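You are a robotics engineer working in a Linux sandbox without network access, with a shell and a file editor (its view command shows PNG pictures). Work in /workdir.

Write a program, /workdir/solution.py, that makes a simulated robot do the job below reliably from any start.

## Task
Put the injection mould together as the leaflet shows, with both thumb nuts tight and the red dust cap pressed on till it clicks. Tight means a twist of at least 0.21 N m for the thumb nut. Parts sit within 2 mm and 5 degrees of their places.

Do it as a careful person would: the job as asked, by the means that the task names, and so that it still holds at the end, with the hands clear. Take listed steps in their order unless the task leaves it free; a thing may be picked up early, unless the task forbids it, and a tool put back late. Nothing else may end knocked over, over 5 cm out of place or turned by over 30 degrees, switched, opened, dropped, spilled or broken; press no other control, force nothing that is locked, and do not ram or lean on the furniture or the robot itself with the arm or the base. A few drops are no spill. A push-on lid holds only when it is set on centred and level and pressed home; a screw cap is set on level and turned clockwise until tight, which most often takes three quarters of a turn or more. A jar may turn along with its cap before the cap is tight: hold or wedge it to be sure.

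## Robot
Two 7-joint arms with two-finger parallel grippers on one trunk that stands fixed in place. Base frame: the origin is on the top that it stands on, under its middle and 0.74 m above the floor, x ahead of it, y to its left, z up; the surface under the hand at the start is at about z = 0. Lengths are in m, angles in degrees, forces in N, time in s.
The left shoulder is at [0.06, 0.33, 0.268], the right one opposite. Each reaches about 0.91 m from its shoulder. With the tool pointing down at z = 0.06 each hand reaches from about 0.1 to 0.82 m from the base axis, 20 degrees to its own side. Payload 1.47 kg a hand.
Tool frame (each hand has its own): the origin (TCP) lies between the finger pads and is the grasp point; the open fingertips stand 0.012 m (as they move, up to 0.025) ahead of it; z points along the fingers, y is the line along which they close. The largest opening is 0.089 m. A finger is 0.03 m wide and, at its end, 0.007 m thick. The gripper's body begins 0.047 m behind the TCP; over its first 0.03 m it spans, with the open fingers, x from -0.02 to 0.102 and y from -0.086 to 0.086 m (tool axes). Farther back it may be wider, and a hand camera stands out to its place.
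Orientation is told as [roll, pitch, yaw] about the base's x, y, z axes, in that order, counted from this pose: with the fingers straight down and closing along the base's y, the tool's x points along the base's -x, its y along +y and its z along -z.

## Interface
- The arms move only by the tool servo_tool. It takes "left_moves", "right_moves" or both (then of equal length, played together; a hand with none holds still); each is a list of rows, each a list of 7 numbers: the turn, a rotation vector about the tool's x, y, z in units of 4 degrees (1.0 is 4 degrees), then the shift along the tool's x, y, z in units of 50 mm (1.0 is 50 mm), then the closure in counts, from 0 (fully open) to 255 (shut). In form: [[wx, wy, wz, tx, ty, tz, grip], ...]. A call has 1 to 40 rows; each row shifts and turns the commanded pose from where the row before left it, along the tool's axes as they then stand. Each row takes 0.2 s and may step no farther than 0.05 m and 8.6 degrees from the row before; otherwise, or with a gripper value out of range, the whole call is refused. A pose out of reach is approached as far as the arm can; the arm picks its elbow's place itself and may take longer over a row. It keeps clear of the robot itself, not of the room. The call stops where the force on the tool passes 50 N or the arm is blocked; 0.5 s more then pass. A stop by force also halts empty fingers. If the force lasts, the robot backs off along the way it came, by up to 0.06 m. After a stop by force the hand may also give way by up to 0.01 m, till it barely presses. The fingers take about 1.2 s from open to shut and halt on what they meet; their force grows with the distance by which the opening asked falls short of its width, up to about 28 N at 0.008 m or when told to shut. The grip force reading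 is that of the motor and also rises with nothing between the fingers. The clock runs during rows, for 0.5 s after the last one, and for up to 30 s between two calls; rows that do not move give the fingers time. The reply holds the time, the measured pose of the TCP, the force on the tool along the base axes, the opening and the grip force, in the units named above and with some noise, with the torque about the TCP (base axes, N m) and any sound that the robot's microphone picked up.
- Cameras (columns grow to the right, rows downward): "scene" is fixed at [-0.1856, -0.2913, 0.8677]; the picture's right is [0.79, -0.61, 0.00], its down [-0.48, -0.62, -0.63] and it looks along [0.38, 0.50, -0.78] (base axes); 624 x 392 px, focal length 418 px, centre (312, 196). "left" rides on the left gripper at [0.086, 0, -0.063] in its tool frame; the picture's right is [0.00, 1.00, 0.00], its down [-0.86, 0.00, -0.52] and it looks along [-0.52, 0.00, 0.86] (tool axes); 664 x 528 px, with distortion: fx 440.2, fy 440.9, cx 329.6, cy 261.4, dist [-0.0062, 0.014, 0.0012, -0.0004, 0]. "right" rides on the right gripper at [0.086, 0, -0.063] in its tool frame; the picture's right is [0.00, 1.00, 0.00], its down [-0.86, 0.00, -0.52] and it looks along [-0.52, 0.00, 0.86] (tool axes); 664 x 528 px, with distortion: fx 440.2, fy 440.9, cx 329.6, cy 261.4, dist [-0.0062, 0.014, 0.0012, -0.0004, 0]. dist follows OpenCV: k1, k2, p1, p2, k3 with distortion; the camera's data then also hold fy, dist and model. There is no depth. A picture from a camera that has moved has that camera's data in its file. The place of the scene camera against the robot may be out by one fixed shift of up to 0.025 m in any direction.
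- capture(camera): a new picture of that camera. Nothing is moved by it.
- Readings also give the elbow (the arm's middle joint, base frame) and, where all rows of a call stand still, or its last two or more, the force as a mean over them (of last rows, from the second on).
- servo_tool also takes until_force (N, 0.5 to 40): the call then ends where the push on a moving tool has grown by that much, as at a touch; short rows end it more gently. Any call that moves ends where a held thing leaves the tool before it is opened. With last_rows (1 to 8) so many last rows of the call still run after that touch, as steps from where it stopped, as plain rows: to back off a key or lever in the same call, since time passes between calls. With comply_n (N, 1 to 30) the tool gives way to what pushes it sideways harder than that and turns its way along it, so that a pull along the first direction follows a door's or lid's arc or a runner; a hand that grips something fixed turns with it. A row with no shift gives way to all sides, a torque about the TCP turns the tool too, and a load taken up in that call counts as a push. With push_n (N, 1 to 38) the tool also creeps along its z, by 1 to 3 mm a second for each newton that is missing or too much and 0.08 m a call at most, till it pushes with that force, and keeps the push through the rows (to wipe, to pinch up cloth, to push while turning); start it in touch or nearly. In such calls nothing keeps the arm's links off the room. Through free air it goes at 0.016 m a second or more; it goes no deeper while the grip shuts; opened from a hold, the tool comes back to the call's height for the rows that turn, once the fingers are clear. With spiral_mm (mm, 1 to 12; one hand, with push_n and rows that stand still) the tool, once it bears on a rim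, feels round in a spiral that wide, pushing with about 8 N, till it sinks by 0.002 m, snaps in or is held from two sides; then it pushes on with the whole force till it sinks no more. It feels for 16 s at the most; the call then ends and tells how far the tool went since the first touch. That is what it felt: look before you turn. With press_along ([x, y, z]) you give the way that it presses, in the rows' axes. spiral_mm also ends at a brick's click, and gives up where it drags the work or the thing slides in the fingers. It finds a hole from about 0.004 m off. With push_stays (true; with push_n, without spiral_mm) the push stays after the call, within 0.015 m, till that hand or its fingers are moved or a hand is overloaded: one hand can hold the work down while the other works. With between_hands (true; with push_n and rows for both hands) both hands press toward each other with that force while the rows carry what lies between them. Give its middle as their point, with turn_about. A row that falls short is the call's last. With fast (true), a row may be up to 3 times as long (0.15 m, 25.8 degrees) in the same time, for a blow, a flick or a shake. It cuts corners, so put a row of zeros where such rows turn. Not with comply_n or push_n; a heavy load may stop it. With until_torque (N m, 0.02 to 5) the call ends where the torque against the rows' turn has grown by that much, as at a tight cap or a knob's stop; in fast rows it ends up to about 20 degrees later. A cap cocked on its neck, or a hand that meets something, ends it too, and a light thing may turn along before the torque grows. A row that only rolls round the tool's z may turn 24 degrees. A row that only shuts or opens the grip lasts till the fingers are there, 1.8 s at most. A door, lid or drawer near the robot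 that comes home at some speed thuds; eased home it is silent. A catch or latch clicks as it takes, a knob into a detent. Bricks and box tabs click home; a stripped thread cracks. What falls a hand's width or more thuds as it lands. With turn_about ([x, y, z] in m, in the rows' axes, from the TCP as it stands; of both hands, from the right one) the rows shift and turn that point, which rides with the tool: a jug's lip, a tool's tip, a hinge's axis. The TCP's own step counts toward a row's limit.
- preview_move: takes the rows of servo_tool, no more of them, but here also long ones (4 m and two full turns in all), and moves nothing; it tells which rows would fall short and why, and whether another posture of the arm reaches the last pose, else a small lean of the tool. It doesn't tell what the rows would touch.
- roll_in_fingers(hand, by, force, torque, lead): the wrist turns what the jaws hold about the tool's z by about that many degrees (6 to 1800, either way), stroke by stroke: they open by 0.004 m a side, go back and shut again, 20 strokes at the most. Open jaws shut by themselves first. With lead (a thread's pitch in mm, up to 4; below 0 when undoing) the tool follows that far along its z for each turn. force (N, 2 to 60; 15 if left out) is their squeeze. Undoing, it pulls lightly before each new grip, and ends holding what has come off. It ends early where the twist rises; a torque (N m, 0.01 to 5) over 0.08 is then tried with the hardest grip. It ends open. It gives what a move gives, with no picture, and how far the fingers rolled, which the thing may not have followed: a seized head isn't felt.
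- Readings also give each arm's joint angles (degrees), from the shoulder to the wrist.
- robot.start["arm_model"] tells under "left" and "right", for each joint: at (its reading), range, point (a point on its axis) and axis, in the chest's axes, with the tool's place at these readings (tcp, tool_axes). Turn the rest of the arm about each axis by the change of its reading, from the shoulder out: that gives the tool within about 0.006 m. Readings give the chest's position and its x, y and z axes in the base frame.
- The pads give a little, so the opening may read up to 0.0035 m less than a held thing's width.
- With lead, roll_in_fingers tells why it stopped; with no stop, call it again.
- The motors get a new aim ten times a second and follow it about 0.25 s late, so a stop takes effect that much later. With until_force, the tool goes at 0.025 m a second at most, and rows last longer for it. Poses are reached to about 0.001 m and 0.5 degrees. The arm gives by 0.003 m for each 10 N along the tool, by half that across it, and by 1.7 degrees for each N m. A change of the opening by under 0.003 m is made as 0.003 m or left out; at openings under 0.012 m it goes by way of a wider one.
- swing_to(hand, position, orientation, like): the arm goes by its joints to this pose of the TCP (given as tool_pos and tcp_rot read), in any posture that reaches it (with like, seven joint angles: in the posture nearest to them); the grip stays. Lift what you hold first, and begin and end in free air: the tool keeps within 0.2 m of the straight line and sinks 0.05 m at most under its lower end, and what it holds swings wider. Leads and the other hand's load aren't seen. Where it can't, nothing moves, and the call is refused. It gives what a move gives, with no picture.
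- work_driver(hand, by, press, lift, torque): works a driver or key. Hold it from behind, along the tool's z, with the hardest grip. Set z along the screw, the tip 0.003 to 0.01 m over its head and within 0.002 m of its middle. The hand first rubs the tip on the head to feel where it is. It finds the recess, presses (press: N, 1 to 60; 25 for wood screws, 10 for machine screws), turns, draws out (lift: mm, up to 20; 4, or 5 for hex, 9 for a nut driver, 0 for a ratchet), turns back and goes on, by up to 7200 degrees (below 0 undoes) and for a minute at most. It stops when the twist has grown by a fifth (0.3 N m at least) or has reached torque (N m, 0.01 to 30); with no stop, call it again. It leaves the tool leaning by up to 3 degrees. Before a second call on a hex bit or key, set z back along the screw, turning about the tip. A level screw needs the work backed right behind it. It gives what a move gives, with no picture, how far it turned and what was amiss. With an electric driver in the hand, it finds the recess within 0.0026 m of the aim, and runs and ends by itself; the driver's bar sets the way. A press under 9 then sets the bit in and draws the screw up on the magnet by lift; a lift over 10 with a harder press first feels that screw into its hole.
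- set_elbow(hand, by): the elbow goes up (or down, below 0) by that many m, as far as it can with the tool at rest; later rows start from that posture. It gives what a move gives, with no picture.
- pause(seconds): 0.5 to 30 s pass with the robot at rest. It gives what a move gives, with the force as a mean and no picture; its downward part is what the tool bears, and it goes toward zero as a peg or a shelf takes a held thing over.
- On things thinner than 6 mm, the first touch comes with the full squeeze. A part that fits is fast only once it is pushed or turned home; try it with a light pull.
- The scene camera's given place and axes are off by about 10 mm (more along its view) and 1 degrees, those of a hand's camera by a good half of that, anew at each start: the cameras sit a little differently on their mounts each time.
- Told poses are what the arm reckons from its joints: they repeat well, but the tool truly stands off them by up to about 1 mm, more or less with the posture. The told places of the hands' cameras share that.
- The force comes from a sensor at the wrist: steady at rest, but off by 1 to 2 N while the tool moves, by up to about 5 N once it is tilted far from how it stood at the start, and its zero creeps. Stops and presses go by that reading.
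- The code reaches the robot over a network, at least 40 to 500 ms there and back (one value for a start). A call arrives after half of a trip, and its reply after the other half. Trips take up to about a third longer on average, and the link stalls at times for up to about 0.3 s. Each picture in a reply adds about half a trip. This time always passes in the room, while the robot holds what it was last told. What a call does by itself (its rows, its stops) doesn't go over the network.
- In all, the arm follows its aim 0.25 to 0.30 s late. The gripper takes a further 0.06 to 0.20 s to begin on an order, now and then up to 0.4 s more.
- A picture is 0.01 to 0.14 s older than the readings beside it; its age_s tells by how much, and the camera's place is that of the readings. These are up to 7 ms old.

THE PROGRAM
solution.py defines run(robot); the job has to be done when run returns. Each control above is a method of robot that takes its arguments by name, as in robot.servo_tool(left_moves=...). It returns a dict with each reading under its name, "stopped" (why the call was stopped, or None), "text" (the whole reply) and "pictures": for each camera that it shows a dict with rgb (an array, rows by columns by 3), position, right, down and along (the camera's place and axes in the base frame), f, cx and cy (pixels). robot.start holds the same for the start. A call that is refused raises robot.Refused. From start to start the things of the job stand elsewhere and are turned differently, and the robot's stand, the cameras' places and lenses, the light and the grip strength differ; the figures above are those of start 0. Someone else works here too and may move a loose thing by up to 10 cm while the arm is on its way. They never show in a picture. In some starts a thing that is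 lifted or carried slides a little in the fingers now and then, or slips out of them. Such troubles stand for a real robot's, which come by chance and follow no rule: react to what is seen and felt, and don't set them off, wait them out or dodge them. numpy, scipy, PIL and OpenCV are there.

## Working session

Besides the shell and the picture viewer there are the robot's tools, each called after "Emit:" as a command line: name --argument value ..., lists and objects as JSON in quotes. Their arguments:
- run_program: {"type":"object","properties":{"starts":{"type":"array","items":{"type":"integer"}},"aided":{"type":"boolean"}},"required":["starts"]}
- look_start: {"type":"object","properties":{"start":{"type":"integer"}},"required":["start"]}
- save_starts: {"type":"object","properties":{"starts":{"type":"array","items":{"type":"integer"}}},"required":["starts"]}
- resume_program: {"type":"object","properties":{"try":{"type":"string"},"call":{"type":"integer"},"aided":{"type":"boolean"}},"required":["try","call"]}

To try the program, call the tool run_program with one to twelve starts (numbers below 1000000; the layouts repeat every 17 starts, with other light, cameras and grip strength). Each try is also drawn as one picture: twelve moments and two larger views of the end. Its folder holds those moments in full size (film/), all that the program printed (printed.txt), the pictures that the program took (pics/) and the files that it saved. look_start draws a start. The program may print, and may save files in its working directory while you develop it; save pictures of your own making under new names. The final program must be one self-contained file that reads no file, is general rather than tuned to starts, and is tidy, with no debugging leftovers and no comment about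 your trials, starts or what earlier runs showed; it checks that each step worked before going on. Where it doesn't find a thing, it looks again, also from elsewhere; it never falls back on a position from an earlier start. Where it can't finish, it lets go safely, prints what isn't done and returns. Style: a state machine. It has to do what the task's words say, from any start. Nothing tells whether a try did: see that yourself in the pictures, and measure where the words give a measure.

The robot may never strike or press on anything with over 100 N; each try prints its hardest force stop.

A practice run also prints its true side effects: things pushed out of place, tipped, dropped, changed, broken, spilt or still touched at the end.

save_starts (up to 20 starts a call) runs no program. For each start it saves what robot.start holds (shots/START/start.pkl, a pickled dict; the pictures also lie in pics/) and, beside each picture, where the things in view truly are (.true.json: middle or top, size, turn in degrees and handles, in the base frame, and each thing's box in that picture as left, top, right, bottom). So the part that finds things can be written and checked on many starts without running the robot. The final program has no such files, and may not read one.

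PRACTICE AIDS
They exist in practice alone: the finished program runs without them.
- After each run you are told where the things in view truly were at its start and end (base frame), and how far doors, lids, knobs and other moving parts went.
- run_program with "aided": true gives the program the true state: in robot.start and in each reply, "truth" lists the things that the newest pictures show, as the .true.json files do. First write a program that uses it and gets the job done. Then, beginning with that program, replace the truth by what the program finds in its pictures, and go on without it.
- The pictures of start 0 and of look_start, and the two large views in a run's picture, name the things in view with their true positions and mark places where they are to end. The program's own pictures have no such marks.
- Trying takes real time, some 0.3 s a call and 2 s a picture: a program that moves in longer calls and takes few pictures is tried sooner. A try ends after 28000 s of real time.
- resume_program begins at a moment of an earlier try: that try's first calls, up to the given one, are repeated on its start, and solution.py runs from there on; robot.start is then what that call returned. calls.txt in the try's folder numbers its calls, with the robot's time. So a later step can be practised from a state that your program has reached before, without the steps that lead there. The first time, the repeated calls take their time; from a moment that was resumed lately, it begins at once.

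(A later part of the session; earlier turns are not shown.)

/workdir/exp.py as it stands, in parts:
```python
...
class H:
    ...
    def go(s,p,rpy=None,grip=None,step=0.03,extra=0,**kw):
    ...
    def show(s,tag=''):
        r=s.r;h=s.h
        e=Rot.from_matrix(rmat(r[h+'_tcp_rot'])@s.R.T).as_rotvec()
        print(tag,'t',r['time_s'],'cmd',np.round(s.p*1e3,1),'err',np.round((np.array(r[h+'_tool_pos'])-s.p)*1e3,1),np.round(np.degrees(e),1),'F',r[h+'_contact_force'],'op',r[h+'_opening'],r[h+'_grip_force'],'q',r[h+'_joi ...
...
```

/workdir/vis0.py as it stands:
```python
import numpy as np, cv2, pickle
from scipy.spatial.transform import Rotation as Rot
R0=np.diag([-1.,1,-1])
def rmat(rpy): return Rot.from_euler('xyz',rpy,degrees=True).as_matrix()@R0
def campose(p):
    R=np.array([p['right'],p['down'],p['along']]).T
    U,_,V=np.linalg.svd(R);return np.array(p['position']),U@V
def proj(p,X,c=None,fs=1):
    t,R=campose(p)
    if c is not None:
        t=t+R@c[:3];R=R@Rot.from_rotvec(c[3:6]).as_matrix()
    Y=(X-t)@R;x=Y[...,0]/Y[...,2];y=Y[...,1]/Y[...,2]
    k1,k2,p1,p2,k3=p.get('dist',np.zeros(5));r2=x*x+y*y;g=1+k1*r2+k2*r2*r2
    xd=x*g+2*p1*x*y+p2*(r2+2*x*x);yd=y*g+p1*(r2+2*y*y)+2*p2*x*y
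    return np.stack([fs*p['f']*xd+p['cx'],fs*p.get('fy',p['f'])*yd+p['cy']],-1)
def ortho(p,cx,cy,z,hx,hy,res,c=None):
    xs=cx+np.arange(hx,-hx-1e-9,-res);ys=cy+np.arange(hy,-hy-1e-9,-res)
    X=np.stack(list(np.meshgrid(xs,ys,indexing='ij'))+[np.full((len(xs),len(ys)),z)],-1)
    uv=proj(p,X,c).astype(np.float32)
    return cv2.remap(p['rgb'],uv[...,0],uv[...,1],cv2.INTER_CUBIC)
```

View /workdir/tmp/a.png

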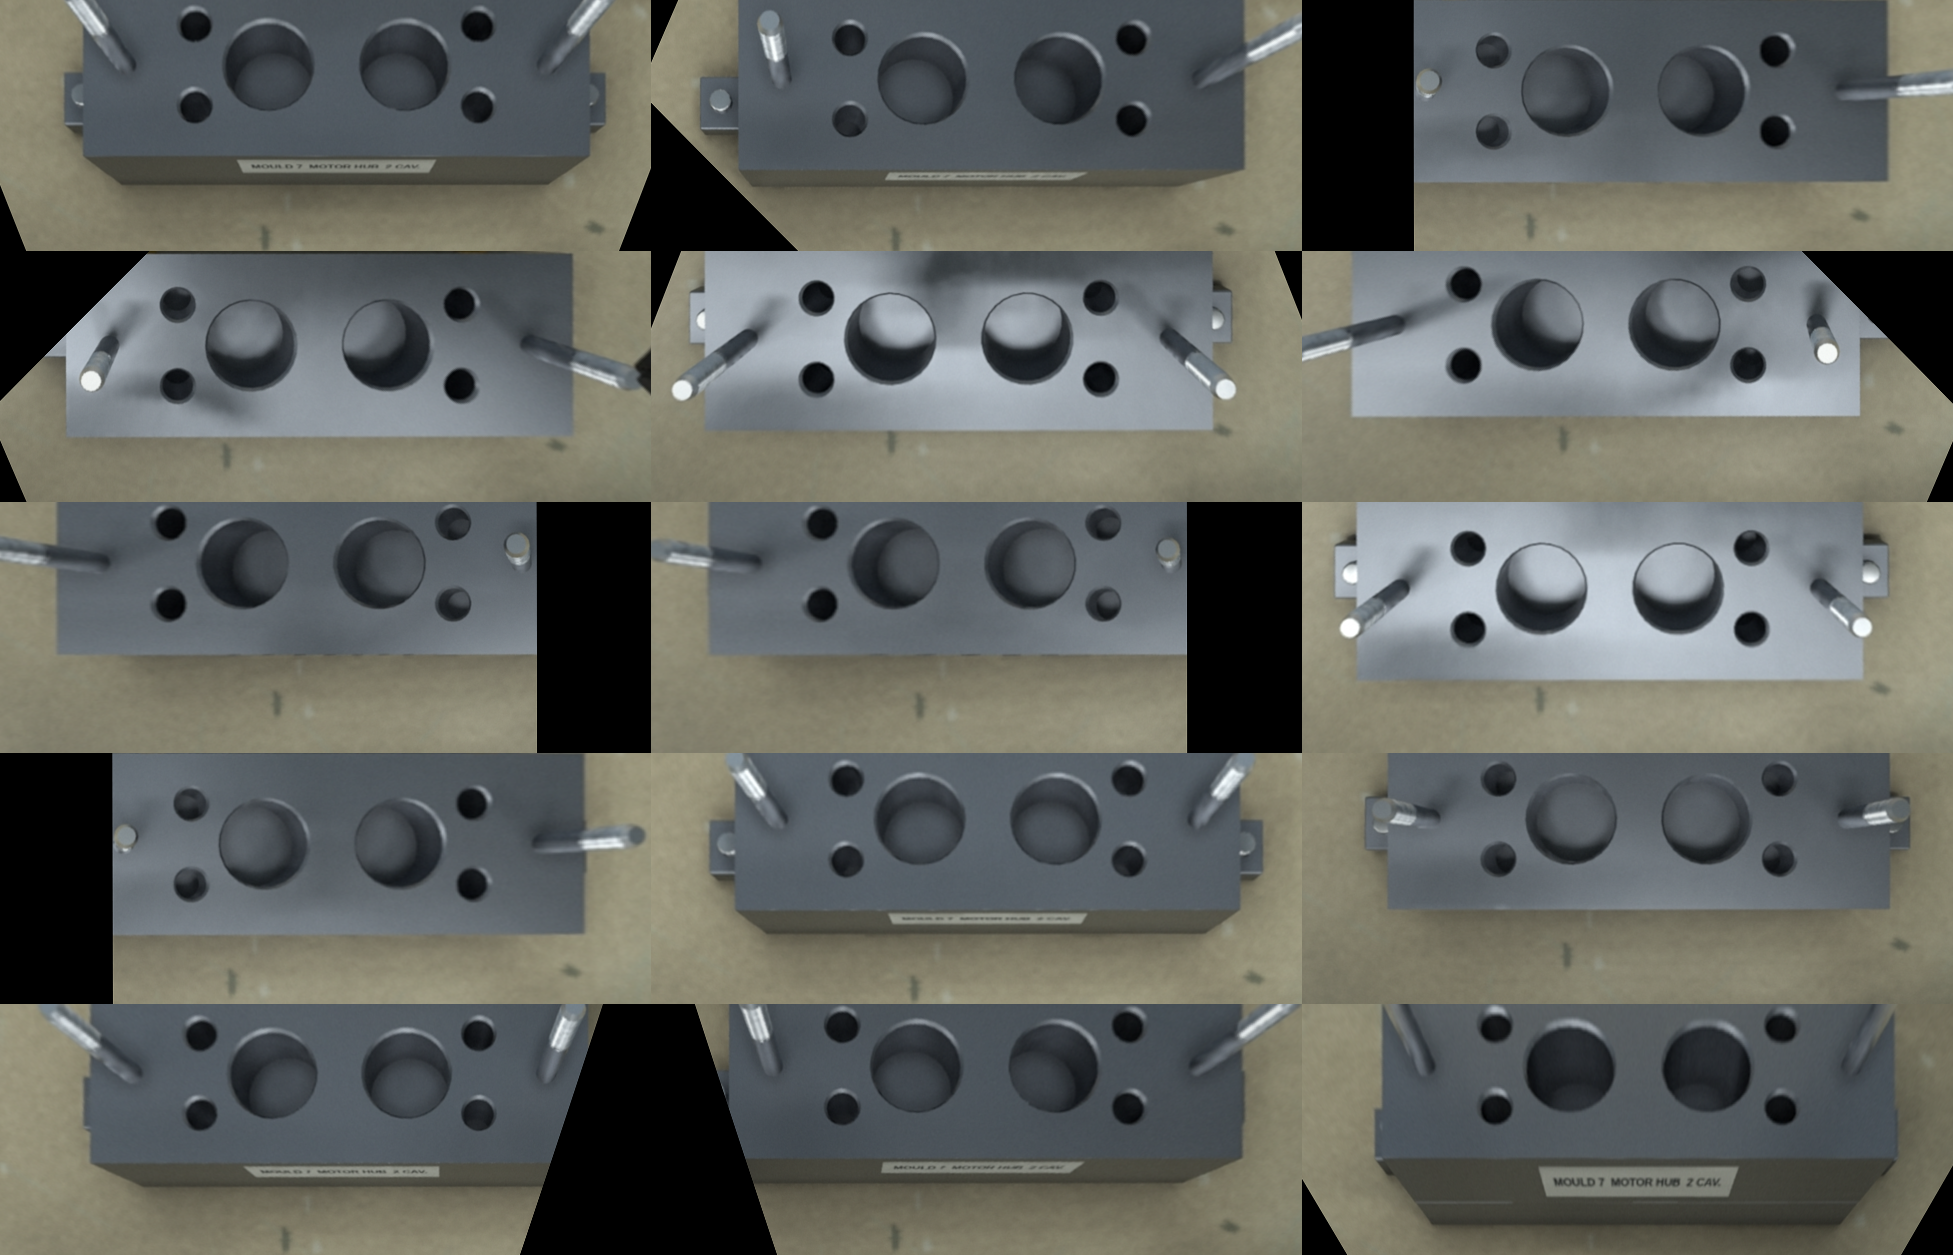

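```bash
cd /workdir; cat > t3.py <<'E'
from vis0 import *
np.set_printoptions(suppress=True,precision=2,linewidth=150)
P=pickle.load(open('runs/003_start0/pics.pkl','rb'))
for p in P[9:]:
    t,R=campose(p);r=p['reading'];Rt=rmat(r['right_tcp_rot']);pt=np.array(r['right_tool_pos'])
    print(r['right_tcp_rot'],1e3*(t-pt-Rt@[0.0861,0,-0.063]),Rot.from_matrix(Rt.T@R).as_euler('xyz',degrees=True),r['chest position'])
for s in range(17):
    d=pickle.load(open(f'shots/{s}/start.pkl','rb'))
    o=[]
    for h in('left','right'):
        t,R=campose(d['pictures'][h]);Rt=rmat(d[h+'_tcp_rot']);pt=np.array(d[h+'_tool_pos'])
        o+=[1e3*(t-pt-Rt@[0.0861,0,-0.063]),Rot.from_matrix(Rt.T@R).as_euler('xyz',degrees=True),1e3*(np.array(d['arm_model'][h]['tcp'])+d['chest position']-pt)]
    print(s,*o)
E
python3 t3.py
```

```text
[0.0, 0.0, 0.1] [-0.    1.05 -0.6 ] [-31.06   0.07  89.99] [-0.0, 0.0001, 0.2681]
[0.0, 0.0, 0.1] [-0.    1.05 -0.6 ] [-31.06   0.07  89.99] [-0.0, 0.0001, 0.2681]
[0.0, 0.0, 0.1] [-0.1   0.85 -0.6 ] [-31.07   0.08  90.  ] [-0.0, 0.0001, 0.2681]
[-0.1, 0.0, -45.1] [-0.    0.73 -0.7 ] [-30.97   0.01  89.93] [-0.0, 0.0001, 0.2681]
[-0.1, 0.0, -90.0] [ 0.09  0.9  -0.8 ] [-31.05  -0.09  89.97] [-0.0, 0.0001, 0.2681]
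[-0.2, -0.1, -135.1] [ 0.28  0.9  -0.65] [-31.1   -0.16  90.  ] [-0.0, 0.0001, 0.2681]
[0.1, 0.0, -180.0] [ 0.1   0.89 -0.7 ] [-31.22  -0.07  89.96] [-0.0, 0.0001, 0.2681]
[0.1, 0.0, 134.9] [ 0.15  0.81 -0.7 ] [-31.26  -0.03  89.97] [-0.0, 0.0001, 0.2681]
[0.1, -0.1, 90.0] [ 0.09  0.81 -0.55] [-31.19   0.04  89.94] [-0.0, 0.0001, 0.2681]
[0.1, -0.1, 90.0] [ 0.19  1.21 -0.55] [-31.18   0.05  89.94] [-0.0, 0.0001, 0.2681]
[0.1, -0.1, 179.9] [ 0.09  0.84 -0.45] [-31.17  -0.07  89.95] [-0.0, 0.0001, 0.2681]
[0.2, -0.1, -89.9] [ 0.27  0.59 -0.75] [-31.05  -0.13  90.  ] [-0.0, 0.0001, 0.2681]
[0.2, -0.1, -0.2] [ 0.21  0.82 -0.65] [-31.06   0.1   89.94] [-0.0, 0.0001, 0.2681]
[0.2, 25.1, 0.2] [ 0.24  0.5  -0.27] [-31.05   0.07  89.98] [-0.0, 0.0001, 0.2681]
[24.8, 0.1, -0.2] [-0.01  0.83 -0.94] [-31.1    0.05  89.99] [-0.0, 0.0001, 0.2681]
[-25.0, 0.0, -0.2] [ 0.01  0.97 -0.5 ] [-31.09   0.05  89.94] [-0.0, 0.0001, 0.2681]
[-0.1, -20.1, 0.1] [-0.29  0.87 -0.57] [-31.04   0.14  89.96] [-0.0, 0.0001, 0.2681]
0 [-1.01  0.03 -0.05] [-31.1    0.11  90.02] [ 0.1 -0.2  0.1] [-0.1   0.65 -0.4 ] [-31.05   0.08  90.  ] [ 0.  -0.2  0.3]
1 [-0.8   0.29  0.  ] [-31.16  -0.01  90.06] [ 0.2 -0.1  0.2] [ 0.1   0.74 -0.5 ] [-31.13   0.03  90.12] [ 0.1  0.  -0.1]
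2 [-1.01 -0.14  0.05] [-31.14  -0.07  89.93] [-0.2 -0.3  0.1] [-0.21  0.65 -0.95] [-31.15  -0.07  89.95] [-0.1  0.  -0.3]
3 [0.9  0.15 0.2 ] [-31.09  -0.    89.99] [0.2 0.  0. ] [ 0.11 -0.75 -0.65] [-31.15  -0.02  89.97] [ 0.1 -0.3 -0.1]
4 [-0.61 -0.55 -0.05] [-31.17   0.06  90.08] [0.1 0.1 0. ] [-0.4   0.55 -0.5 ] [-31.18   0.02  90.08] [-0.1  0.4  0.1]
5 [-0.7  0.8  0. ] [-31.2   -0.11  89.99] [-0.2  0.3  0. ] [ 0.4   0.29 -0.2 ] [-31.16  -0.08  89.98] [-0.1  0.1  0.1]
6 [-0.51  0.5   0.15] [-31.15   0.02  89.98] [0.1 0.  0.1] [ 0.4  0.5 -0.6] [-31.13  -0.    89.94] [-0.1  0.1 -0.2]
7 [-0.8  -0.09 -0.3 ] [-31.21  -0.04  89.97] [ 0.3 -0.1 -0.2] [-0.61  0.5  -0.45] [-31.22  -0.04  90.  ] [ 0.  -0.3 -0.1]
8 [-0.31  0.91 -0.05] [-31.05  -0.07  89.89] [ 0.   0.  -0.1] [ 1.09 -0.1  -0.65] [-31.11  -0.09  89.89] [ 0.2 -0.4  0. ]
9 [-0.58  0.61  0.1 ] [-31.07  -0.03  90.12] [-0.1 -0.2  0.1] [ 0.29  0.6  -0.45] [-31.14  -0.02  90.13] [-0.1  0.   0.1]
10 [-0.79 -0.4  -0.05] [-31.15   0.02  89.99] [ 0.1 -0.1  0. ] [-0.6  0.7 -0.6] [-31.18   0.    89.96] [ 0.  -0.1  0. ]
11 [ 0.3  -0.25  0.3 ] [-31.18   0.03  90.1 ] [0.2 0.  0.3] [-0.33 -0.39 -0.55] [-31.23  -0.03  90.04] [ 0.1  0.  -0.1]
12 [ 0.2   0.75 -0.1 ] [-31.16  -0.    89.92] [ 0.1 -0.  -0.1] [-0.3  -0.55 -0.8 ] [-31.1    0.04  89.98] [-0.2 -0.2  0.1]
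13 [-0.5  -0.44 -0.1 ] [-31.2    0.04  89.99] [ 0.2 -0.1 -0.2] [-0.79  0.1  -0.15] [-31.13   0.04  90.  ] [-0.3 -0.3 -0.1]
14 [-0.9   0.14 -0.1 ] [-31.15   0.02  90.03] [-0.1 -0.2  0. ] [ 0.1   0.89 -0.3 ] [-31.13   0.02  90.04] [-0.5  0.   0.2]
15 [-1.2 -0.3 -0.3] [-31.21   0.03  90.  ] [-0.2  0.2 -0.2] [-0.4   0.59 -0.5 ] [-31.21   0.05  90.01] [ 0.   0.2 -0.1]
16 [-0.21  0.97 -0.05] [-31.22  -0.1   90.03] [ 0.2 -0.1 -0.1] [ 1.1   0.45 -0.7 ] [-31.19  -0.09  90.08] [ 0.1 -0.2 -0.2]
```

```bash
cd /workdir; cat > t4.py <<'E'
from vis0 import *
from scipy.optimize import least_squares
from scipy.ndimage import map_coordinates, gaussian_filter1d
np.set_printoptions(suppress=True,precision=3,linewidth=150)
P=pickle.load(open('runs/003_start0/pics.pkl','rb'))[11:]
MR=Rot.from_euler('xyz',[-31.15,0,90],degrees=True).as_matrix()
def retell(p,h='right'):
    p=dict(p);r=p['reading'];Rt=rmat(r[h+'_tcp_rot']);pt=np.array(r[h+'_tool_pos'])
    R=Rt@MR;p['position']=pt+Rt@[0.0861,0,-0.063];p['right'],p['down'],p['along']=R.T;return p
def rect(L,W,n=40):
    s=np.linspace(-.47,.47,n);s2=np.linspace(-.45,.45,n//2)
    A=np.r_[np.c_[s*0+.5*W,s*L],np.c_[s*0-.5*W,s*L],np.c_[s2*W,s2*0+.5*L],np.c_[s2*W,s2*0-.5*L]]
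    T=np.r_[np.tile([0,1.],(2*n,1)),np.tile([1.,0],(2*(n//2),1))]
    return A,T
def world(x):
    A,T=rect(x[4],x[5]);c,s=np.cos(x[2]),np.sin(x[2]);R=np.array([[c,-s],[s,c]])
    return np.c_[A@R.T+x[:2],np.full(len(A),x[3])],np.c_[T@R.T,np.zeros(len(A))]
def search(p,X,T,c,fs,rng,gam):
    uv=proj(p,X,c,fs);t=proj(p,X+T*1e-3,c,fs)-uv;t/=np.linalg.norm(t,axis=1)[:,None];n=t[:,::-1]*[1,-1]
    s=np.arange(-rng-2,rng+2.01,.25)
    im=(p['rgb']/255.)**gam
    G=uv[:,None,None]+s[None,:,None,None]*n[:,None,None]+np.arange(-2,3)[None,None,:,None]*t[:,None,None]
    V=np.stack([map_coordinates(im[...,k],[G[...,1],G[...,0]],order=1).mean(2) for k in range(3)],-1)
    g=np.linalg.norm(gaussian_filter1d(V,3,axis=1,order=1),axis=2)
    g=g[:,8:-8];s=s[8:-8];i=np.clip(g.argmax(1),1,len(s)-2);k=np.arange(len(i))
    a,b,d=g[k,i-1],g[k,i],g[k,i+1];off=s[i]+.25*np.clip(.5*(a-d)/(a-2*b+d-1e-12),-1,1)
    ok=(uv[:,0]>8)&(uv[:,0]<655)&(uv[:,1]>8)&(uv[:,1]<519)&(b>0.002)
    return uv+off[:,None]*n,n,ok
for mode in('told','tcp'):
  for gam,freef in((1,0),(2.2,0),(1,1)):
    Q=P if mode=='told' else [retell(p) for p in P]
    x=np.r_[0.28,0.12,0,0.03,0.2,0.07,np.zeros(6),1.]
    for rng in(25,25,12,6,3,2,2):
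        X,T=world(x);M=[search(p,X,T,x[6:12],x[12],rng,gam) for p in Q]
        def res(x,sep=False):
            X,T=world(x);r=[(((proj(p,X,x[6:12],x[12])-m[0])*m[1]).sum(1))[m[2]] for p,m in zip(Q,M)]
            return r if sep else np.r_[np.concatenate(r),(x[12]-1)*(1e5 if not freef or rng>6 else 0)]
        x=least_squares(res,x,loss='cauchy',f_scale=rng/8,x_scale=1e-3).x
    r=res(x,True)
    print(mode,gam,x[:2]*1e3,round(np.degrees(x[2]),3),x[3:6]*1e3,x[6:9]*1e3,np.degrees(x[9:12]),round(x[12],4),'med',np.median(np.abs(np.concatenate(r))).round(3))
print(np.array([np.median(np.abs(a)) for a in r]))
pickle.dump(x,open('tmp/x.pkl','wb'))
E
python3 t4.py
```

```text
told 1 [279.49  121.319] 0.02 [ 28.726 200.21   72.217] [ 6.089 -4.943  1.213] [-0.113 -0.084  0.004] 1.0 med 0.216
told 2.2 [279.44  121.305] 0.039 [ 28.825 200.008  71.995] [ 6.069 -4.805  1.349] [-0.08  -0.08  -0.013] 1.0 med 0.21
told 1 [279.492 121.316] 0.021 [ 28.729 200.228  72.222] [ 6.088 -4.939  1.241] [-0.113 -0.084  0.003] 0.9998 med 0.216
tcp 1 [279.531 120.081] -0.112 [ 29.943 199.059  71.79 ] [ 6.303 -4.643  1.85 ] [-0.043 -0.169  0.089] 1.0 med 0.191
tcp 2.2 [279.497 120.069] -0.112 [ 29.965 198.941  71.611] [ 6.314 -4.542  1.942] [-0.012 -0.173  0.087] 1.0 med 0.182
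tcp 1 [279.525 120.085] -0.117 [ 29.877 198.991  71.785] [ 6.337 -4.722  1.225] [-0.06  -0.18   0.089] 1.004 med 0.186
[0.21  0.385 0.089 0.088 0.14  0.151 0.096 0.165 0.112 0.18  0.4   0.286 0.273 0.214 0.322]
```

```bash
cd /workdir; cat >> exp.py <<'E'
    def rows(s,way):
        p0=s.p;R=s.R;rows=[]
        for p,rpy in way:
            Rb=rmat(rpy);w=Rot.from_matrix(R.T@Rb).as_rotvec();t=R.T@(np.array(p)-p0)
            rows.append([float(v) for v in list(np.degrees(w)/4)+list(t/0.05)+[s.grip]]);p0=np.array(p);R=Rb
        return rows
    def preview(s,way):
        return s.robot.preview_move(**{s.h+'_moves':s.rows(way)})
    def swing(s,p,rpy,like=None):
        kw={} if like is None else {'like':[float(v) for v in like]}
        s.r=s.robot.swing_to(hand=s.h,position=[float(v) for v in p],orientation=[float(v) for v in rpy],**kw);s.p=np.array(p,float);s.R=rmat(rpy)
E
cat > solution.py <<'E'
import sys; sys.path.insert(0,'/workdir')
from exp import *
def run(robot):
    a=H(robot,'right');b=H(robot,'left')
    b.swing([0.06,0.68,0.32],[0,0,180+90],like=[-90,-20,0,110,0,90,0]);b.show('park');print(b.r['text'].split('\n')[-1])
    robot.capture(camera='scene')
    a.swing([0.4,-0.3,0.2],[0,0,180],like=[0,0,0,110,0,70,0]);a.show('sw')
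    robot.capture(camera='scene')
    a.grip=170;a.go(a.p)
    for yaw in (180,90):
      for az in (0,45):
        for z in(0.04,0.08):
            d=np.array([np.cos(np.radians(az)),np.sin(np.radians(az)),0])
            way=[(np.array([0.06,-0.33,z])+d*r,[0,0,yaw+az]) for r in np.arange(0.30,0.095,-0.01)]
            print(yaw,az,z,a.preview(way)['text'][:600])
    way=[(np.array([0.06+r,-0.33,0.04]),[0,0,180]) for r in np.arange(0.6,0.9,0.01)]
    print('far',a.preview(way)['text'][:600])
    a.go([0.3,0.0,0.2],[0,0,180+45]);a.show()
    for tgt in([0.093,0.233],[0.111,0.232],[0.103,-0.011],[0.097,0.111],[0.038,-0.208],[0.123,-0.025]):
        for yaw in (180,135,90,225,270):
            way=[([0.25,tgt[1]*.7,0.2],[0,0,yaw]),(tgt+[0.15],[0,0,yaw]),(tgt+[0.1],[0,0,yaw]),(tgt+[0.05],[0,0,yaw])]
            print(tgt,yaw,a.preview(way)['text'][:400])
E
```

```text
(no output)
```

Emit:
run_program --starts '[6]'

```text
start 6: the program ran to its end; ended at 23 s after 45 calls; force stops 0; side effects: none; picture: runs/004_start6/film.png
truly, at the start (base frame, m): guide pillar middle [0.17, 0.264, 0.021], turned 170.0 degrees; guide pillar middle [0.185, 0.012, 0.021], turned 135.0 degrees; guide pillar middle [0.149, 0.004, 0.021], turned 39.0 degrees; guide pillar middle [0.484, 0.177, 0.021], turned 124.0 degrees; core insert middle [0.338, 0.171, 0.016], turned 129.0 degrees; core pin middle [0.33, -0.32, 0.027], turned -111.0 degrees; core insert middle [0.5, 0.118, 0.016], turned -178.0 degrees; core pin middle [0.315, -0.361, 0.027], turned -111.0 degrees; cavity plate middle [0.368, -0.073, 0.01], turned -90.0 degrees; sprue bush middle [0.344, -0.244, 0.02], turned 58.0 degrees; locating ring middle [0.459, -0.409, 0.005], turned 112.0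 degrees; dust cap middle [0.439, -0.136, 0.006], turned -52.0 degrees; thumb nut middle [0.231, -0.209, 0.009], turned -70.0 degrees; thumb nut middle [0.358, -0.505, 0.009], turned -103.0 degrees; mould leaflet middle [0.6, -0.146, 0.133], turned -90.0 degrees; pillar block middle [0.26, 0.205, 0.008], turned -90.0 degrees
truly, at the end (base frame, m): guide pillar middle [0.17, 0.264, 0.021], turned 170.0 degrees; guide pillar middle [0.185, 0.012, 0.021], turned 135.0 degrees; guide pillar middle [0.149, 0.004, 0.021], turned 39.0 degrees; guide pillar middle [0.484, 0.177, 0.021], turned 124.0 degrees; core insert middle [0.338, 0.171, 0.016], turned 129.0 degrees; core pin middle [0.33, -0.32, 0.027], turned -111.0 degrees; core insert middle [0.5, 0.118, 0.016], turned -178.0 degrees; core pin middle [0.315, -0.361, 0.027], turned -111.0 degrees; cavity plate middle [0.368, -0.073, 0.01], turned -90.0 degrees; sprue bush middle [0.344, -0.244, 0.02], turned 58.0 degrees; dust cap middle [0.439, -0.136, 0.006], turned -52.0 degrees; thumb nut middle [0.231, -0.209, 0.009], turned -70.0 degrees; pillar block middle [0.26, 0.205, 0.008], turned -90.0 degrees; mould leaflet middle [0.6, -0.146, 0.133], turned -90.0 degrees; pin block middle [0.313, -0.365, 0.008], turned -111.0 degrees
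rt by 0.089 m and 0.0 degrees; no clear posture reaches the last pose from here; it does with the tool turned by [11.0, 11.0, 0.0] degrees about the base axes)
[0.111, 0.232] 225 right hand would fall short: row 2, 3, 4 (row 2: the arm would meet the other arm; short by 0.106 m and 0.0 degrees; no clear posture reaches the last pose from here; it does with the tool turned by [21.0, 21.0, 0.0] degrees about the base axes)
[0.111, 0.232] 270 right hand would fall short: row 2, 3, 4 (row 2: the arm would meet the other arm; short by 0.11 m and 0.0 degrees; no clear posture reaches the last pose from here; it does with the tool turned by [0.0, 30.0, 0.0] degrees about the base axes)
[0.103, -0.011] 180 every row is in reach
[0.103, -0.011] 135 every row is in reach
[0.103, -0.011] 90 every row is in reach
[0.103, -0.011] 225 every row is in reach
[0.103, -0.011] 270 every row is in reach
[0.097, 0.111] 180 every row is in reach
[0.097, 0.111] 135 every row is in reach
[0.097, 0.111] 90 every row is in reach
[0.097, 0.111] 225 every row is in reach
[0.097, 0.111] 270 every row is in reach
[0.038, -0.208] 180 right hand would fall short: row 2, 3, 4 (row 2: the arm would meet the robot's body; short by 0.04 m and 0.0 degrees; no clear posture reaches the last pose from here; it does with the tool turned by [-11.0, -11.0, 0.0] degrees about the base axes)
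[0.038, -0.208] 135 right hand would fall short: row 2, 3, 4 (row 2: the arm would meet the robot's body; short by 0.021 m and 0.0 degrees; no clear posture reaches the last pose from here; it does with the tool turned by [-15.0, 0.0, 0.0] degrees about the base axes)
[0.038, -0.208] 90 right hand would fall short: row 2, 3, 4 (row 2: the arm would meet the robot's body; short by 0.091 m and 0.0 degrees; no clear posture reaches the last pose from here; it does with the tool turned by [-30.0, 0.0, 0.0] degrees about the base axes)
[0.038, -0.208] 225 right hand would fall short: row 3, 4 (row 3: joint 2, 4 at its end (1 is at the shoulder); short by 0.017 m and 0.0 degrees; another posture of the arm reaches the last pose)
[0.038, -0.208] 270 right hand would fall short: row 3, 4 (row 3: the arm would meet the robot's body; short by 0.045 m and 0.0 degrees; another posture of the arm reaches the last pose)
[0.123, -0.025] 180 every row is in reach
[0.123, -0.025] 135 every row is in reach
[0.123, -0.025] 90 every row is in reach
[0.123, -0.025] 225 every row is in reach
[0.123, -0.025] 270 every row is in reach
```

```bash
cd /workdir; cut -c1-420 $(ls -d runs/*|tail -1)/printed.txt | sed 's/  */ /g' | head -40
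```

```text
park t 3.8 cmd [ 60. 680. 320.] err [-0.2 0.1 -0.3] [-0.2 -0.2 0.2] F [0.1, 0.0, 0.0] op 0.089 0.0 q [-87.0, -25.0, -2.5, 126.0, -0.9, 79.2, 1.1] None
chest axes: [[1.0, 0.0001, 0.0], [-0.0001, 1.0, 0.0], [0.0, 0.0, 1.0]]
sw t 7.8 cmd [ 400. -300. 200.] err [-0.4 -0.4 -0.1] [-0. 0.2 0.1] F [-0.1, -0.3, 0.6] op 0.089 0.0 q [3.1, -23.2, 1.7, 144.4, 0.8, 59.0, 4.1] None
180 0 0.04 right hand would fall short: row 15, 16, 17, 18, 19, 20, 21 (row 15: joint 2, 4 at its end (1 is at the shoulder); short by 0.012 m and 0.0 degrees; no clear posture reaches the last pose from here)
180 0 0.08 right hand would fall short: row 16, 17, 18, 19, 20, 21 (row 16: joint 2, 4 at its end (1 is at the shoulder); short by 0.004 m and 0.0 degrees; no clear posture reaches the last pose from here)
180 45 0.04 right hand would fall short: row 15, 16, 17, 18, 19, 20, 21 (row 15: joint 2, 4 at its end (1 is at the shoulder); short by 0.012 m and 0.0 degrees; no clear posture reaches the last pose from here; it does with the tool turned by [-11.0, 11.0, 0.0] degrees about the base axes)
180 45 0.08 right hand would fall short: row 16, 17, 18, 19, 20, 21 (row 16: joint 2, 4 at its end (1 is at the shoulder); short by 0.004 m and 0.0 degrees; no clear posture reaches the last pose from here)
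90 0 0.04 right hand would fall short: row 14, 15, 16, 17, 18, 19, 20, 21 (row 14: joint 4 at its end (1 is at the shoulder); short by 0.01 m and 0.0 degrees; no clear posture reaches the last pose from here)
90 0 0.08 right hand would fall short: row 16, 17, 18, 19, 20, 21 (row 16: joint 2, 4 at its end (1 is at the shoulder); short by 0.004 m and 0.0 degrees; no clear posture reaches the last pose from here)
90 45 0.04 right hand would fall short: row 14, 15, 16, 17, 18, 19, 20, 21 (row 14: joint 4 at its end (1 is at the shoulder); short by 0.01 m and 0.0 degrees; no clear posture reaches the last pose from here)
90 45 0.08 right hand would fall short: row 16, 17, 18, 19, 20, 21 (row 16: joint 2, 4 at its end (1 is at the shoulder); short by 0.004 m and 0.0 degrees; no clear posture reaches the last pose from here)
far right hand would fall short: row 14, 15, 16, 17, 18, 19, 20, 21, 22, 23, 24, 25, 26, 27, 28, 29, 30, 31 (row 14: the arm is stretched; short by 0.005 m and 0.0 degrees; no clear posture reaches the last pose from here)
 t 15.3 cmd [300. 0. 200.] err [ 0. 0.7 -0.2] [ 0.1 -0.1 0. ] F [0.0, -0.3, 0.6] op 0.0294 0.1 q [26.9, -11.0, 26.1, 132.4, 5.6, 57.5, 4.5] None
[0.093, 0.233] 180 right hand would fall short: row 2, 3, 4 (row 2: the arm would meet the other arm; short by 0.106 m and 0.0 degrees; no clear posture reaches the last pose from here)
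[0.093, 0.233] 135 right hand would fall short: row 2, 3, 4 (row 2: the arm would meet the other arm; short by 0.105 m and 0.0 degrees; no clear posture reaches the last pose from here; it does with the tool turned by [11.0, 11.0, 0.0] degrees about the base axes)
[0.093, 0.233] 90 right hand would fall short: row 2, 3, 4 (row 2: the arm would meet the other arm; short by 0.105 m and 0.0 degrees; no clear posture reaches the last pose from here; it does with the tool turned by [11.0, 11.0, 0.0] degrees about the base axes)
[0.093, 0.233] 225 right hand would fall short: row 2, 3, 4 (row 2: the arm would meet the other arm; short by 0.122 m and 0.0 degrees; no clear posture reaches the last pose from here)
[0.093, 0.233] 270 right hand would fall short: row 2, 3, 4 (row 2: the arm would meet the other arm; short by 0.127 m and 0.0 degrees; no clear posture reaches the last pose from here)
[0.111, 0.232] 180 right hand would fall short: row 2, 3, 4 (row 2: the arm would meet the other arm; short by 0.089 m and 0.0 degrees; no clear posture reaches the last pose from here; it does with the tool turned by [11.0, 11.0, 0.0] degrees about the base axes)
[0.111, 0.232] 135 right hand would fall short: row 2, 3, 4 (row 2: the arm would meet the other arm; short by 0.089 m and 0.0 degrees; no clear posture reaches the last pose from here; it does with the tool turned by [11.0, -11.0, 0.0] degrees about the base axes)
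[0.111, 0.232] 90 right hand would fall short: row 2, 3, 4 (row 2: the arm would meet the other arm; short by 0.089 m and 0.0 degrees; no clear posture reaches the last pose from here; it does with the tool turned by [11.0, 11.0, 0.0] degrees about the base axes)
[0.111, 0.232] 225 right hand would fall short: row 2, 3, 4 (row 2: the arm would meet the other arm; short by 0.106 m and 0.0 degrees; no clear posture reaches the last pose from here; it does with the tool turned by [21.0, 21.0, 0.0] degrees about the base axes)
[0.111, 0.232] 270 right hand would fall short: row 2, 3, 4 (row 2: the arm would meet the other arm; short by 0.11 m and 0.0 degrees; no clear posture reaches the last pose from here; it does with the tool turned by [0.0, 30.0, 0.0] degrees about the base axes)
[0.103, -0.011] 180 every row is in reach
[0.103, -0.011] 135 every row is in reach
[0.103, -0.011] 90 every row is in reach
[0.103, -0.011] 225 every row is in reach
[0.103, -0.011] 270 every row is in reach
[0.097, 0.111] 180 every row is in reach
[0.097, 0.111] 135 every row is in reach
[0.097, 0.111] 90 every row is in reach
[0.097, 0.111] 225 every row is in reach
[0.097, 0.111] 270 every row is in reach
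[0.038, -0.208] 180 right hand would fall short: row 2, 3, 4 (row 2: the arm would meet the robot's body; short by 0.04 m and 0.0 degrees; no clear posture reaches the last pose from here; it does with the tool turned by [-11.0, -11.0, 0.0] degrees about the base axes)
[0.038, -0.208] 135 right hand would fall short: row 2, 3, 4 (row 2: the arm would meet the robot's body; short by 0.021 m and 0.0 degrees; no clear posture reaches the last pose from here; it does with the tool turned by [-15.0, 0.0, 0.0] degrees about the base axes)
[0.038, -0.208] 90 right hand would fall short: row 2, 3, 4 (row 2: the arm would meet the robot's body; short by 0.091 m and 0.0 degrees; no clear posture reaches the last pose from here; it does with the tool turned by [-30.0, 0.0, 0.0] degrees about the base axes)
[0.038, -0.208] 225 right hand would fall short: row 3, 4 (row 3: joint 2, 4 at its end (1 is at the shoulder); short by 0.017 m and 0.0 degrees; another posture of the arm reaches the last pose)
[0.038, -0.208] 270 right hand would fall short: row 3, 4 (row 3: the arm would meet the robot's body; short by 0.045 m and 0.0 degrees; another posture of the arm reaches the last pose)
[0.123, -0.025] 180 every row is in reach
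[0.123, -0.025] 135 every row is in reach
```

```bash
cd /workdir; mkdir -p src; cat > src/a_kin.py <<'E'
# --------------------------------------------------------------------------
# Geometry helpers
# --------------------------------------------------------------------------
MM = 1e-3
UP = np.array([0.0, 0.0, 1.0])
DOWNWARD = np.diag([-1.0, 1.0, -1.0])


def spin(axis, angle):
    """Rotation matrices about axis 0, 1 or 2 for an array of angles."""
    angle = np.asarray(angle, float)
    out = np.zeros(angle.shape + (3, 3))
    i, j = (axis + 1) % 3, (axis + 2) % 3
    out[..., axis, axis] = 1.0
    out[..., i, i] = out[..., j, j] = np.cos(angle)
    out[..., j, i] = np.sin(angle)
    out[..., i, j] = -out[..., j, i]
    return out


def unit(v):
    return v / np.maximum(np.linalg.norm(v, axis=-1, keepdims=True), 1e-12)


def wrap(angle, period=2 * np.pi):
    return (angle + period / 2) % period - period / 2


def lifted(xy, z):
    return np.array([xy[0], xy[1], z])


class Pose:
    """A rigid frame with origin p and axes in the columns of R."""

    def __init__(self, p=(0.0, 0.0, 0.0), R=np.eye(3)):
        self.p, self.R = np.array(p, float), np.array(R, float)

    def __matmul__(self, other):
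        return Pose(self.p + self.R @ other.p, self.R @ other.R)

    def inverse(self):
        return Pose(-self.R.T @ self.p, self.R.T)

    def outward(self, points):
        return np.asarray(points) @ self.R.T + self.p

    def inward(self, points):
        return (np.asarray(points) - self.p) @ self.R

    def shifted(self, shift):
        return Pose(self.p + shift, self.R)

    def raised(self, height):
        return self.shifted(UP * height)

    def nudged(self, six):
        """Shifted and turned by a six-vector given in the frame's own axes."""
        return self @ Pose(six[:3], Rotation.from_rotvec(six[3:6]).as_matrix())

    @property
    def heading(self):
        return np.arctan2(self.R[1, 0], self.R[0, 0])


def tool_axes(heading, lean=0.0):
    """Tool pointing down, its camera toward heading, its body leaning that way by lean."""
    return spin(2, heading) @ spin(1, lean) @ np.diag([1.0, -1.0, -1.0])


# --------------------------------------------------------------------------
# The arms: kinematics and a ball model of the robot
# --------------------------------------------------------------------------
SHOULDER = {"left": np.array([0.06, 0.33, 0.268]), "right": np.array([0.06, -0.33, 0.268])}
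JOINT_SIGN = {"left": np.array([-1, 1, -1, 1, -1, 1, -1]), "right": np.ones(7)}
JOINT_LOW = np.radians([-175, -116, -175, -3, -175, -95, -175])
JOINT_HIGH = np.radians([175, 118, 175, 181, 175, 178, 175])
JOINT_AXIS = (2, 1, 2, 1, 2, 1, 2)
UPPER_ARM = np.array([0.0525, 0.0, 0.293])
FOREARM = np.array([-0.0775, 0.0, 0.3425])
WRIST_TO_TCP = np.array([-0.076, 0.0, 0.247])
OTHER = {"left": "right", "right": "left"}

# Balls (x, y, z, radius) in the frame that follows each joint; the last frame is the tool's.
LINK_BALLS = [np.array(balls) * MM for balls in (
    [(0, 20, -50, 48), (0, 30, 0, 52)],
    [(0, 85, 0, 48), (0, 80, 50, 46), (0, 60, 100, 46), (0, 10, 130, 50), (0, 0, 180, 48)],
    [(10, 0, 230, 48), (52, -25, 293, 52)],
    [(0, -80, 0, 46), (-40, -70, 30, 42), (-77, -20, 70, 44), (-77, 0, 120, 42), (-77, 0, 170, 42)],
    [(0, 0, -120, 42), (0, 30, -70, 34), (0, 52, -30, 28), (0, 55, 0, 36)],
    [(0, -5, 0, 44), (-40, 0, 0, 40), (-76, 0, -10, 44), (-76, 0, 40, 42)],
    [(0, 0, -160, 42), (0, 18, -120, 42), (0, -18, -120, 42), (0, 25, -85, 38), (0, -25, -85, 38),
     (0, 35, -45, 26), (0, -35, -45, 26), (0, 15, -5, 22), (0, -15, -5, 22),
     (88, 0, -68, 23), (60, 0, -98, 14)],
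)]
LINK_OF_BALL = np.concatenate([[i] * len(balls) for i, balls in enumerate(LINK_BALLS)])
BALL_RADIUS = np.concatenate(LINK_BALLS)[:, 3]
MAY_TOUCH = np.argwhere(LINK_OF_BALL[None] - LINK_OF_BALL[:, None] >= 3)
TRUNK_BALLS = np.array(
    [(60, side * 330, z, 48) for side in (-1, 1) for z in (25, 60, 95, 130, 165)]
    + [(0, 0, 25, 52), (25, 0, 85, 32), (-20, 0, 85, 32), (-65, 0, 85, 32)]
    + [(-0.22 * z, 0, 100 + z, 30) for z in range(0, 700, 50)]) * MM


def link_frames(hand, q):
    """Origins and axes of the frames after each joint, for postures q of shape (n, 7)."""
    p = np.tile(SHOULDER[hand], (len(q), 1))
    R = np.tile(np.eye(3), (len(q), 1, 1))
    frames = []
    for joint, step in enumerate((None, None, None, UPPER_ARM, FOREARM, None, WRIST_TO_TCP)):
        if step is not None:
            p = p + R @ step
        R = R @ spin(JOINT_AXIS[joint], q[:, joint] + (np.pi if joint == 6 else 0.0))
        frames.append((p, R))
    return frames


def arm_balls(hand, q):
    return np.concatenate([p[:, None] + balls[:, :3] @ R.transpose(0, 2, 1)
                           for (p, R), balls in zip(link_frames(hand, q), LINK_BALLS)], axis=1)


def postures(hand, pose, step=np.radians(4)):
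    """All postures within the joint ranges that reach a pose, sampled along the last joint."""
    inward = pose.inward(SHOULDER[hand])
    q7 = wrap(np.arctan2(-inward[1], inward[0]) + np.pi + np.arange(0, 2 * np.pi, step))
    R6 = pose.R @ spin(2, -q7 - np.pi)
    reach = pose.p - R6 @ WRIST_TO_TCP - SHOULDER[hand]
    upper, fore = np.linalg.norm(UPPER_ARM), np.linalg.norm(FOREARM)
    bend = ((reach ** 2).sum(1) - upper ** 2 - fore ** 2) / (2 * upper * fore)
    q4 = (np.arccos(np.clip(bend, -1, 1)) + np.arcsin(UPPER_ARM[0] / upper)
          - np.arcsin(FOREARM[0] / fore))
    R34 = spin(1, q4)
    local, roll, line, pivot = unit(UPPER_ARM + R34 @ FOREARM), R34[..., 2], unit(reach), R6[..., 1]
    across = unit(np.cross(pivot, line))
    along = np.cross(across, pivot)
    share = (local * roll).sum(1) / np.maximum((along * line).sum(1), 1e-9)
    valid = (np.abs(bend) < 0.985) & (np.abs(share) < 1)

    def basis(first, second):
        third = unit(np.cross(first, second))
        return np.stack([first, np.cross(third, first), third], -1)

    found = []
    for side in (1, -1):
        axis = share[:, None] * along + side * np.sqrt(np.maximum(1 - share ** 2, 0))[:, None] * across
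        R3 = basis(line, axis) @ basis(local, roll).transpose(0, 2, 1)
        R56 = (R3 @ R34).transpose(0, 2, 1) @ R6
        q5, q6 = np.arctan2(-R56[:, 0, 1], R56[:, 1, 1]), np.arctan2(-R56[:, 2, 0], R56[:, 2, 2])
        for flip in (1, -1):
            q1 = np.arctan2(flip * R3[:, 1, 2], flip * R3[:, 0, 2])
            q2 = flip * np.arccos(np.clip(R3[:, 2, 2], -1, 1))
            q3 = np.arctan2(flip * R3[:, 2, 1], -flip * R3[:, 2, 0])
            found.append(np.stack([q1, q2, q3, q4, q5, q6, q7], 1)[valid])
    q = np.concatenate(found)
    return q[joint_room(q) > np.radians(3)]


def joint_room(q):
    return np.minimum(q - JOINT_LOW, JOINT_HIGH - q).min(-1)


def robot_clearance(hand, q, other_q):
    """Least gap between an arm in postures q and itself, the trunk and the other arm."""
    balls = arm_balls(hand, q)
    i, j = MAY_TOUCH.T
    own = np.linalg.norm(balls[:, i] - balls[:, j], axis=2) - BALL_RADIUS[i] - BALL_RADIUS[j]
    centres = np.concatenate([TRUNK_BALLS[:, :3], arm_balls(OTHER[hand], other_q[None])[0]])
    radii = np.concatenate([TRUNK_BALLS[:, 3], BALL_RADIUS])
    moving = LINK_OF_BALL >= 2
    gaps = cdist(balls[:, moving].reshape(-1, 3), centres) - radii
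    gaps = gaps.min(1).reshape(len(q), -1) - BALL_RADIUS[moving]
    return np.minimum(own.min(1), gaps.min(1))
E
cat > src/_head.py <<'E'
import cv2
import numpy as np
from scipy import ndimage
from scipy.optimize import least_squares
from scipy.spatial.distance import cdist
from scipy.spatial.transform import Rotation

E
cat > build.sh <<'E'
cd /workdir; python3 - <<'P'
import glob
parts=[open('src/_head.py').read().strip('\n')]+[open(f).read().strip('\n') for f in sorted(glob.glob('src/[a-z]_*.py'))]
open('core.py','w').write('\n\n\n'.join(parts)+'\n')
P
E
sh build.sh; cat > t5.py <<'E'
from core import *
import pickle,sys,vis0
np.set_printoptions(suppress=True,precision=2,linewidth=150)
ims=[]
for s in [7,12,15,9,0,3]:
    d=pickle.load(open(f'shots/{s}/start.pkl','rb'));p=d['pictures']['scene']
    im=cv2.resize(p['rgb'][...,::-1],None,fx=1.5,fy=1.5,interpolation=cv2.INTER_CUBIC)
    B=[TRUNK_BALLS]
    for h in('left','right'):
        q=np.radians(d[h+'_joint angles'])*JOINT_SIGN[h]
        P,R=link_frames(h,q[None])[-1]
        Q=postures(h,Pose(P[0],R[0]));k=np.abs(Q-q).max(1).argmin()
        P2,R2=link_frames(h,Q)[-1]
        print(s,h,(P[0]-d[h+'_tool_pos'])*1e3,np.abs(R[0]-vis0.rmat(d[h+'_tcp_rot'])).max().round(4),len(Q),np.degrees(Q[k]-q),np.abs(P2-P).max().round(6),np.abs(R2-R).max().round(6))
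        B.append(np.c_[arm_balls(h,q[None])[0],BALL_RADIUS])
    for b in np.concatenate(B):
        t,R=vis0.campose(p);z=((b[:3]-t)@R)[2]
        if z<0.1: continue
        u=vis0.proj(p,b[:3])*1.5;cv2.circle(im,(int(u[0]),int(u[1])),int(1.5*p['f']*b[3]/z),(0,0,255),1)
    ims.append(im)
cv2.imwrite('tmp/a.png',np.vstack([np.hstack(ims[i:i+2]) for i in (0,2,4)]))
E
python3 t5.py
```

```text
7 left [ 0.   -0.01 -0.64] 0.0007 110 [-2.49 -0.53  1.85 -0.05  1.01  0.25 -1.  ] 0.0 0.0
7 right [ 0.32 -0.31 -0.12] 0.0014 87 [ 3.33 -0.48 -2.61 -0.04 -1.04  0.16  1.  ] 0.0 0.0
12 left [ 0.02  0.23 -0.74] 0.0007 115 [-2.87 -0.74  1.81 -0.08  1.21  0.4  -1.35] 0.0 0.0
12 right [-0.09 -0.49  0.12] 0.0022 92 [-6.14  0.56  5.12  0.04  1.78 -0.18 -1.65] 0.0 0.0
15 left [-0.02  0.13 -0.6 ] 0.001 62 [ 9.45 -0.53 -7.84 -0.03 -2.17  0.14  2.03] 0.0 0.0
15 right [ 0.08  0.24 -0.31] 0.0005 95 [ 0.08  0.02 -0.06  0.   -0.03 -0.01  0.03] 0.0 0.0
9 left [-0.12 -0.32  0.33] 0.0012 53 [-2.69 -0.32  3.24  0.02 -0.92 -0.08  0.61] 0.0 0.0
9 right [-0.06  0.61 -0.36] 0.0002 94 [-3.45 -0.82  2.58 -0.07  1.29  0.31 -1.23] 0.0 0.0
0 left [ 0.1  -0.1   0.12] 0.0013 142 [ 0.42 -0.12 -0.22 -0.02 -0.18  0.08  0.24] 0.0 0.0
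0 right [-0.35 -0.13  0.37] 0.0008 69 [ 4.02 -0.01 -4.26  0.    0.4  -0.   -0.3 ] 0.0 0.0
3 left [ 0.16  0.44 -0.5 ] 0.0013 104 [-1.69 -0.96  0.93 -0.11  1.    0.53 -0.98] 0.0 0.0
3 right [0.2  0.1  0.32] 0.0021 71 [-8.21  0.11  7.06  0.01  1.8  -0.03 -1.64] 0.0 0.0
```

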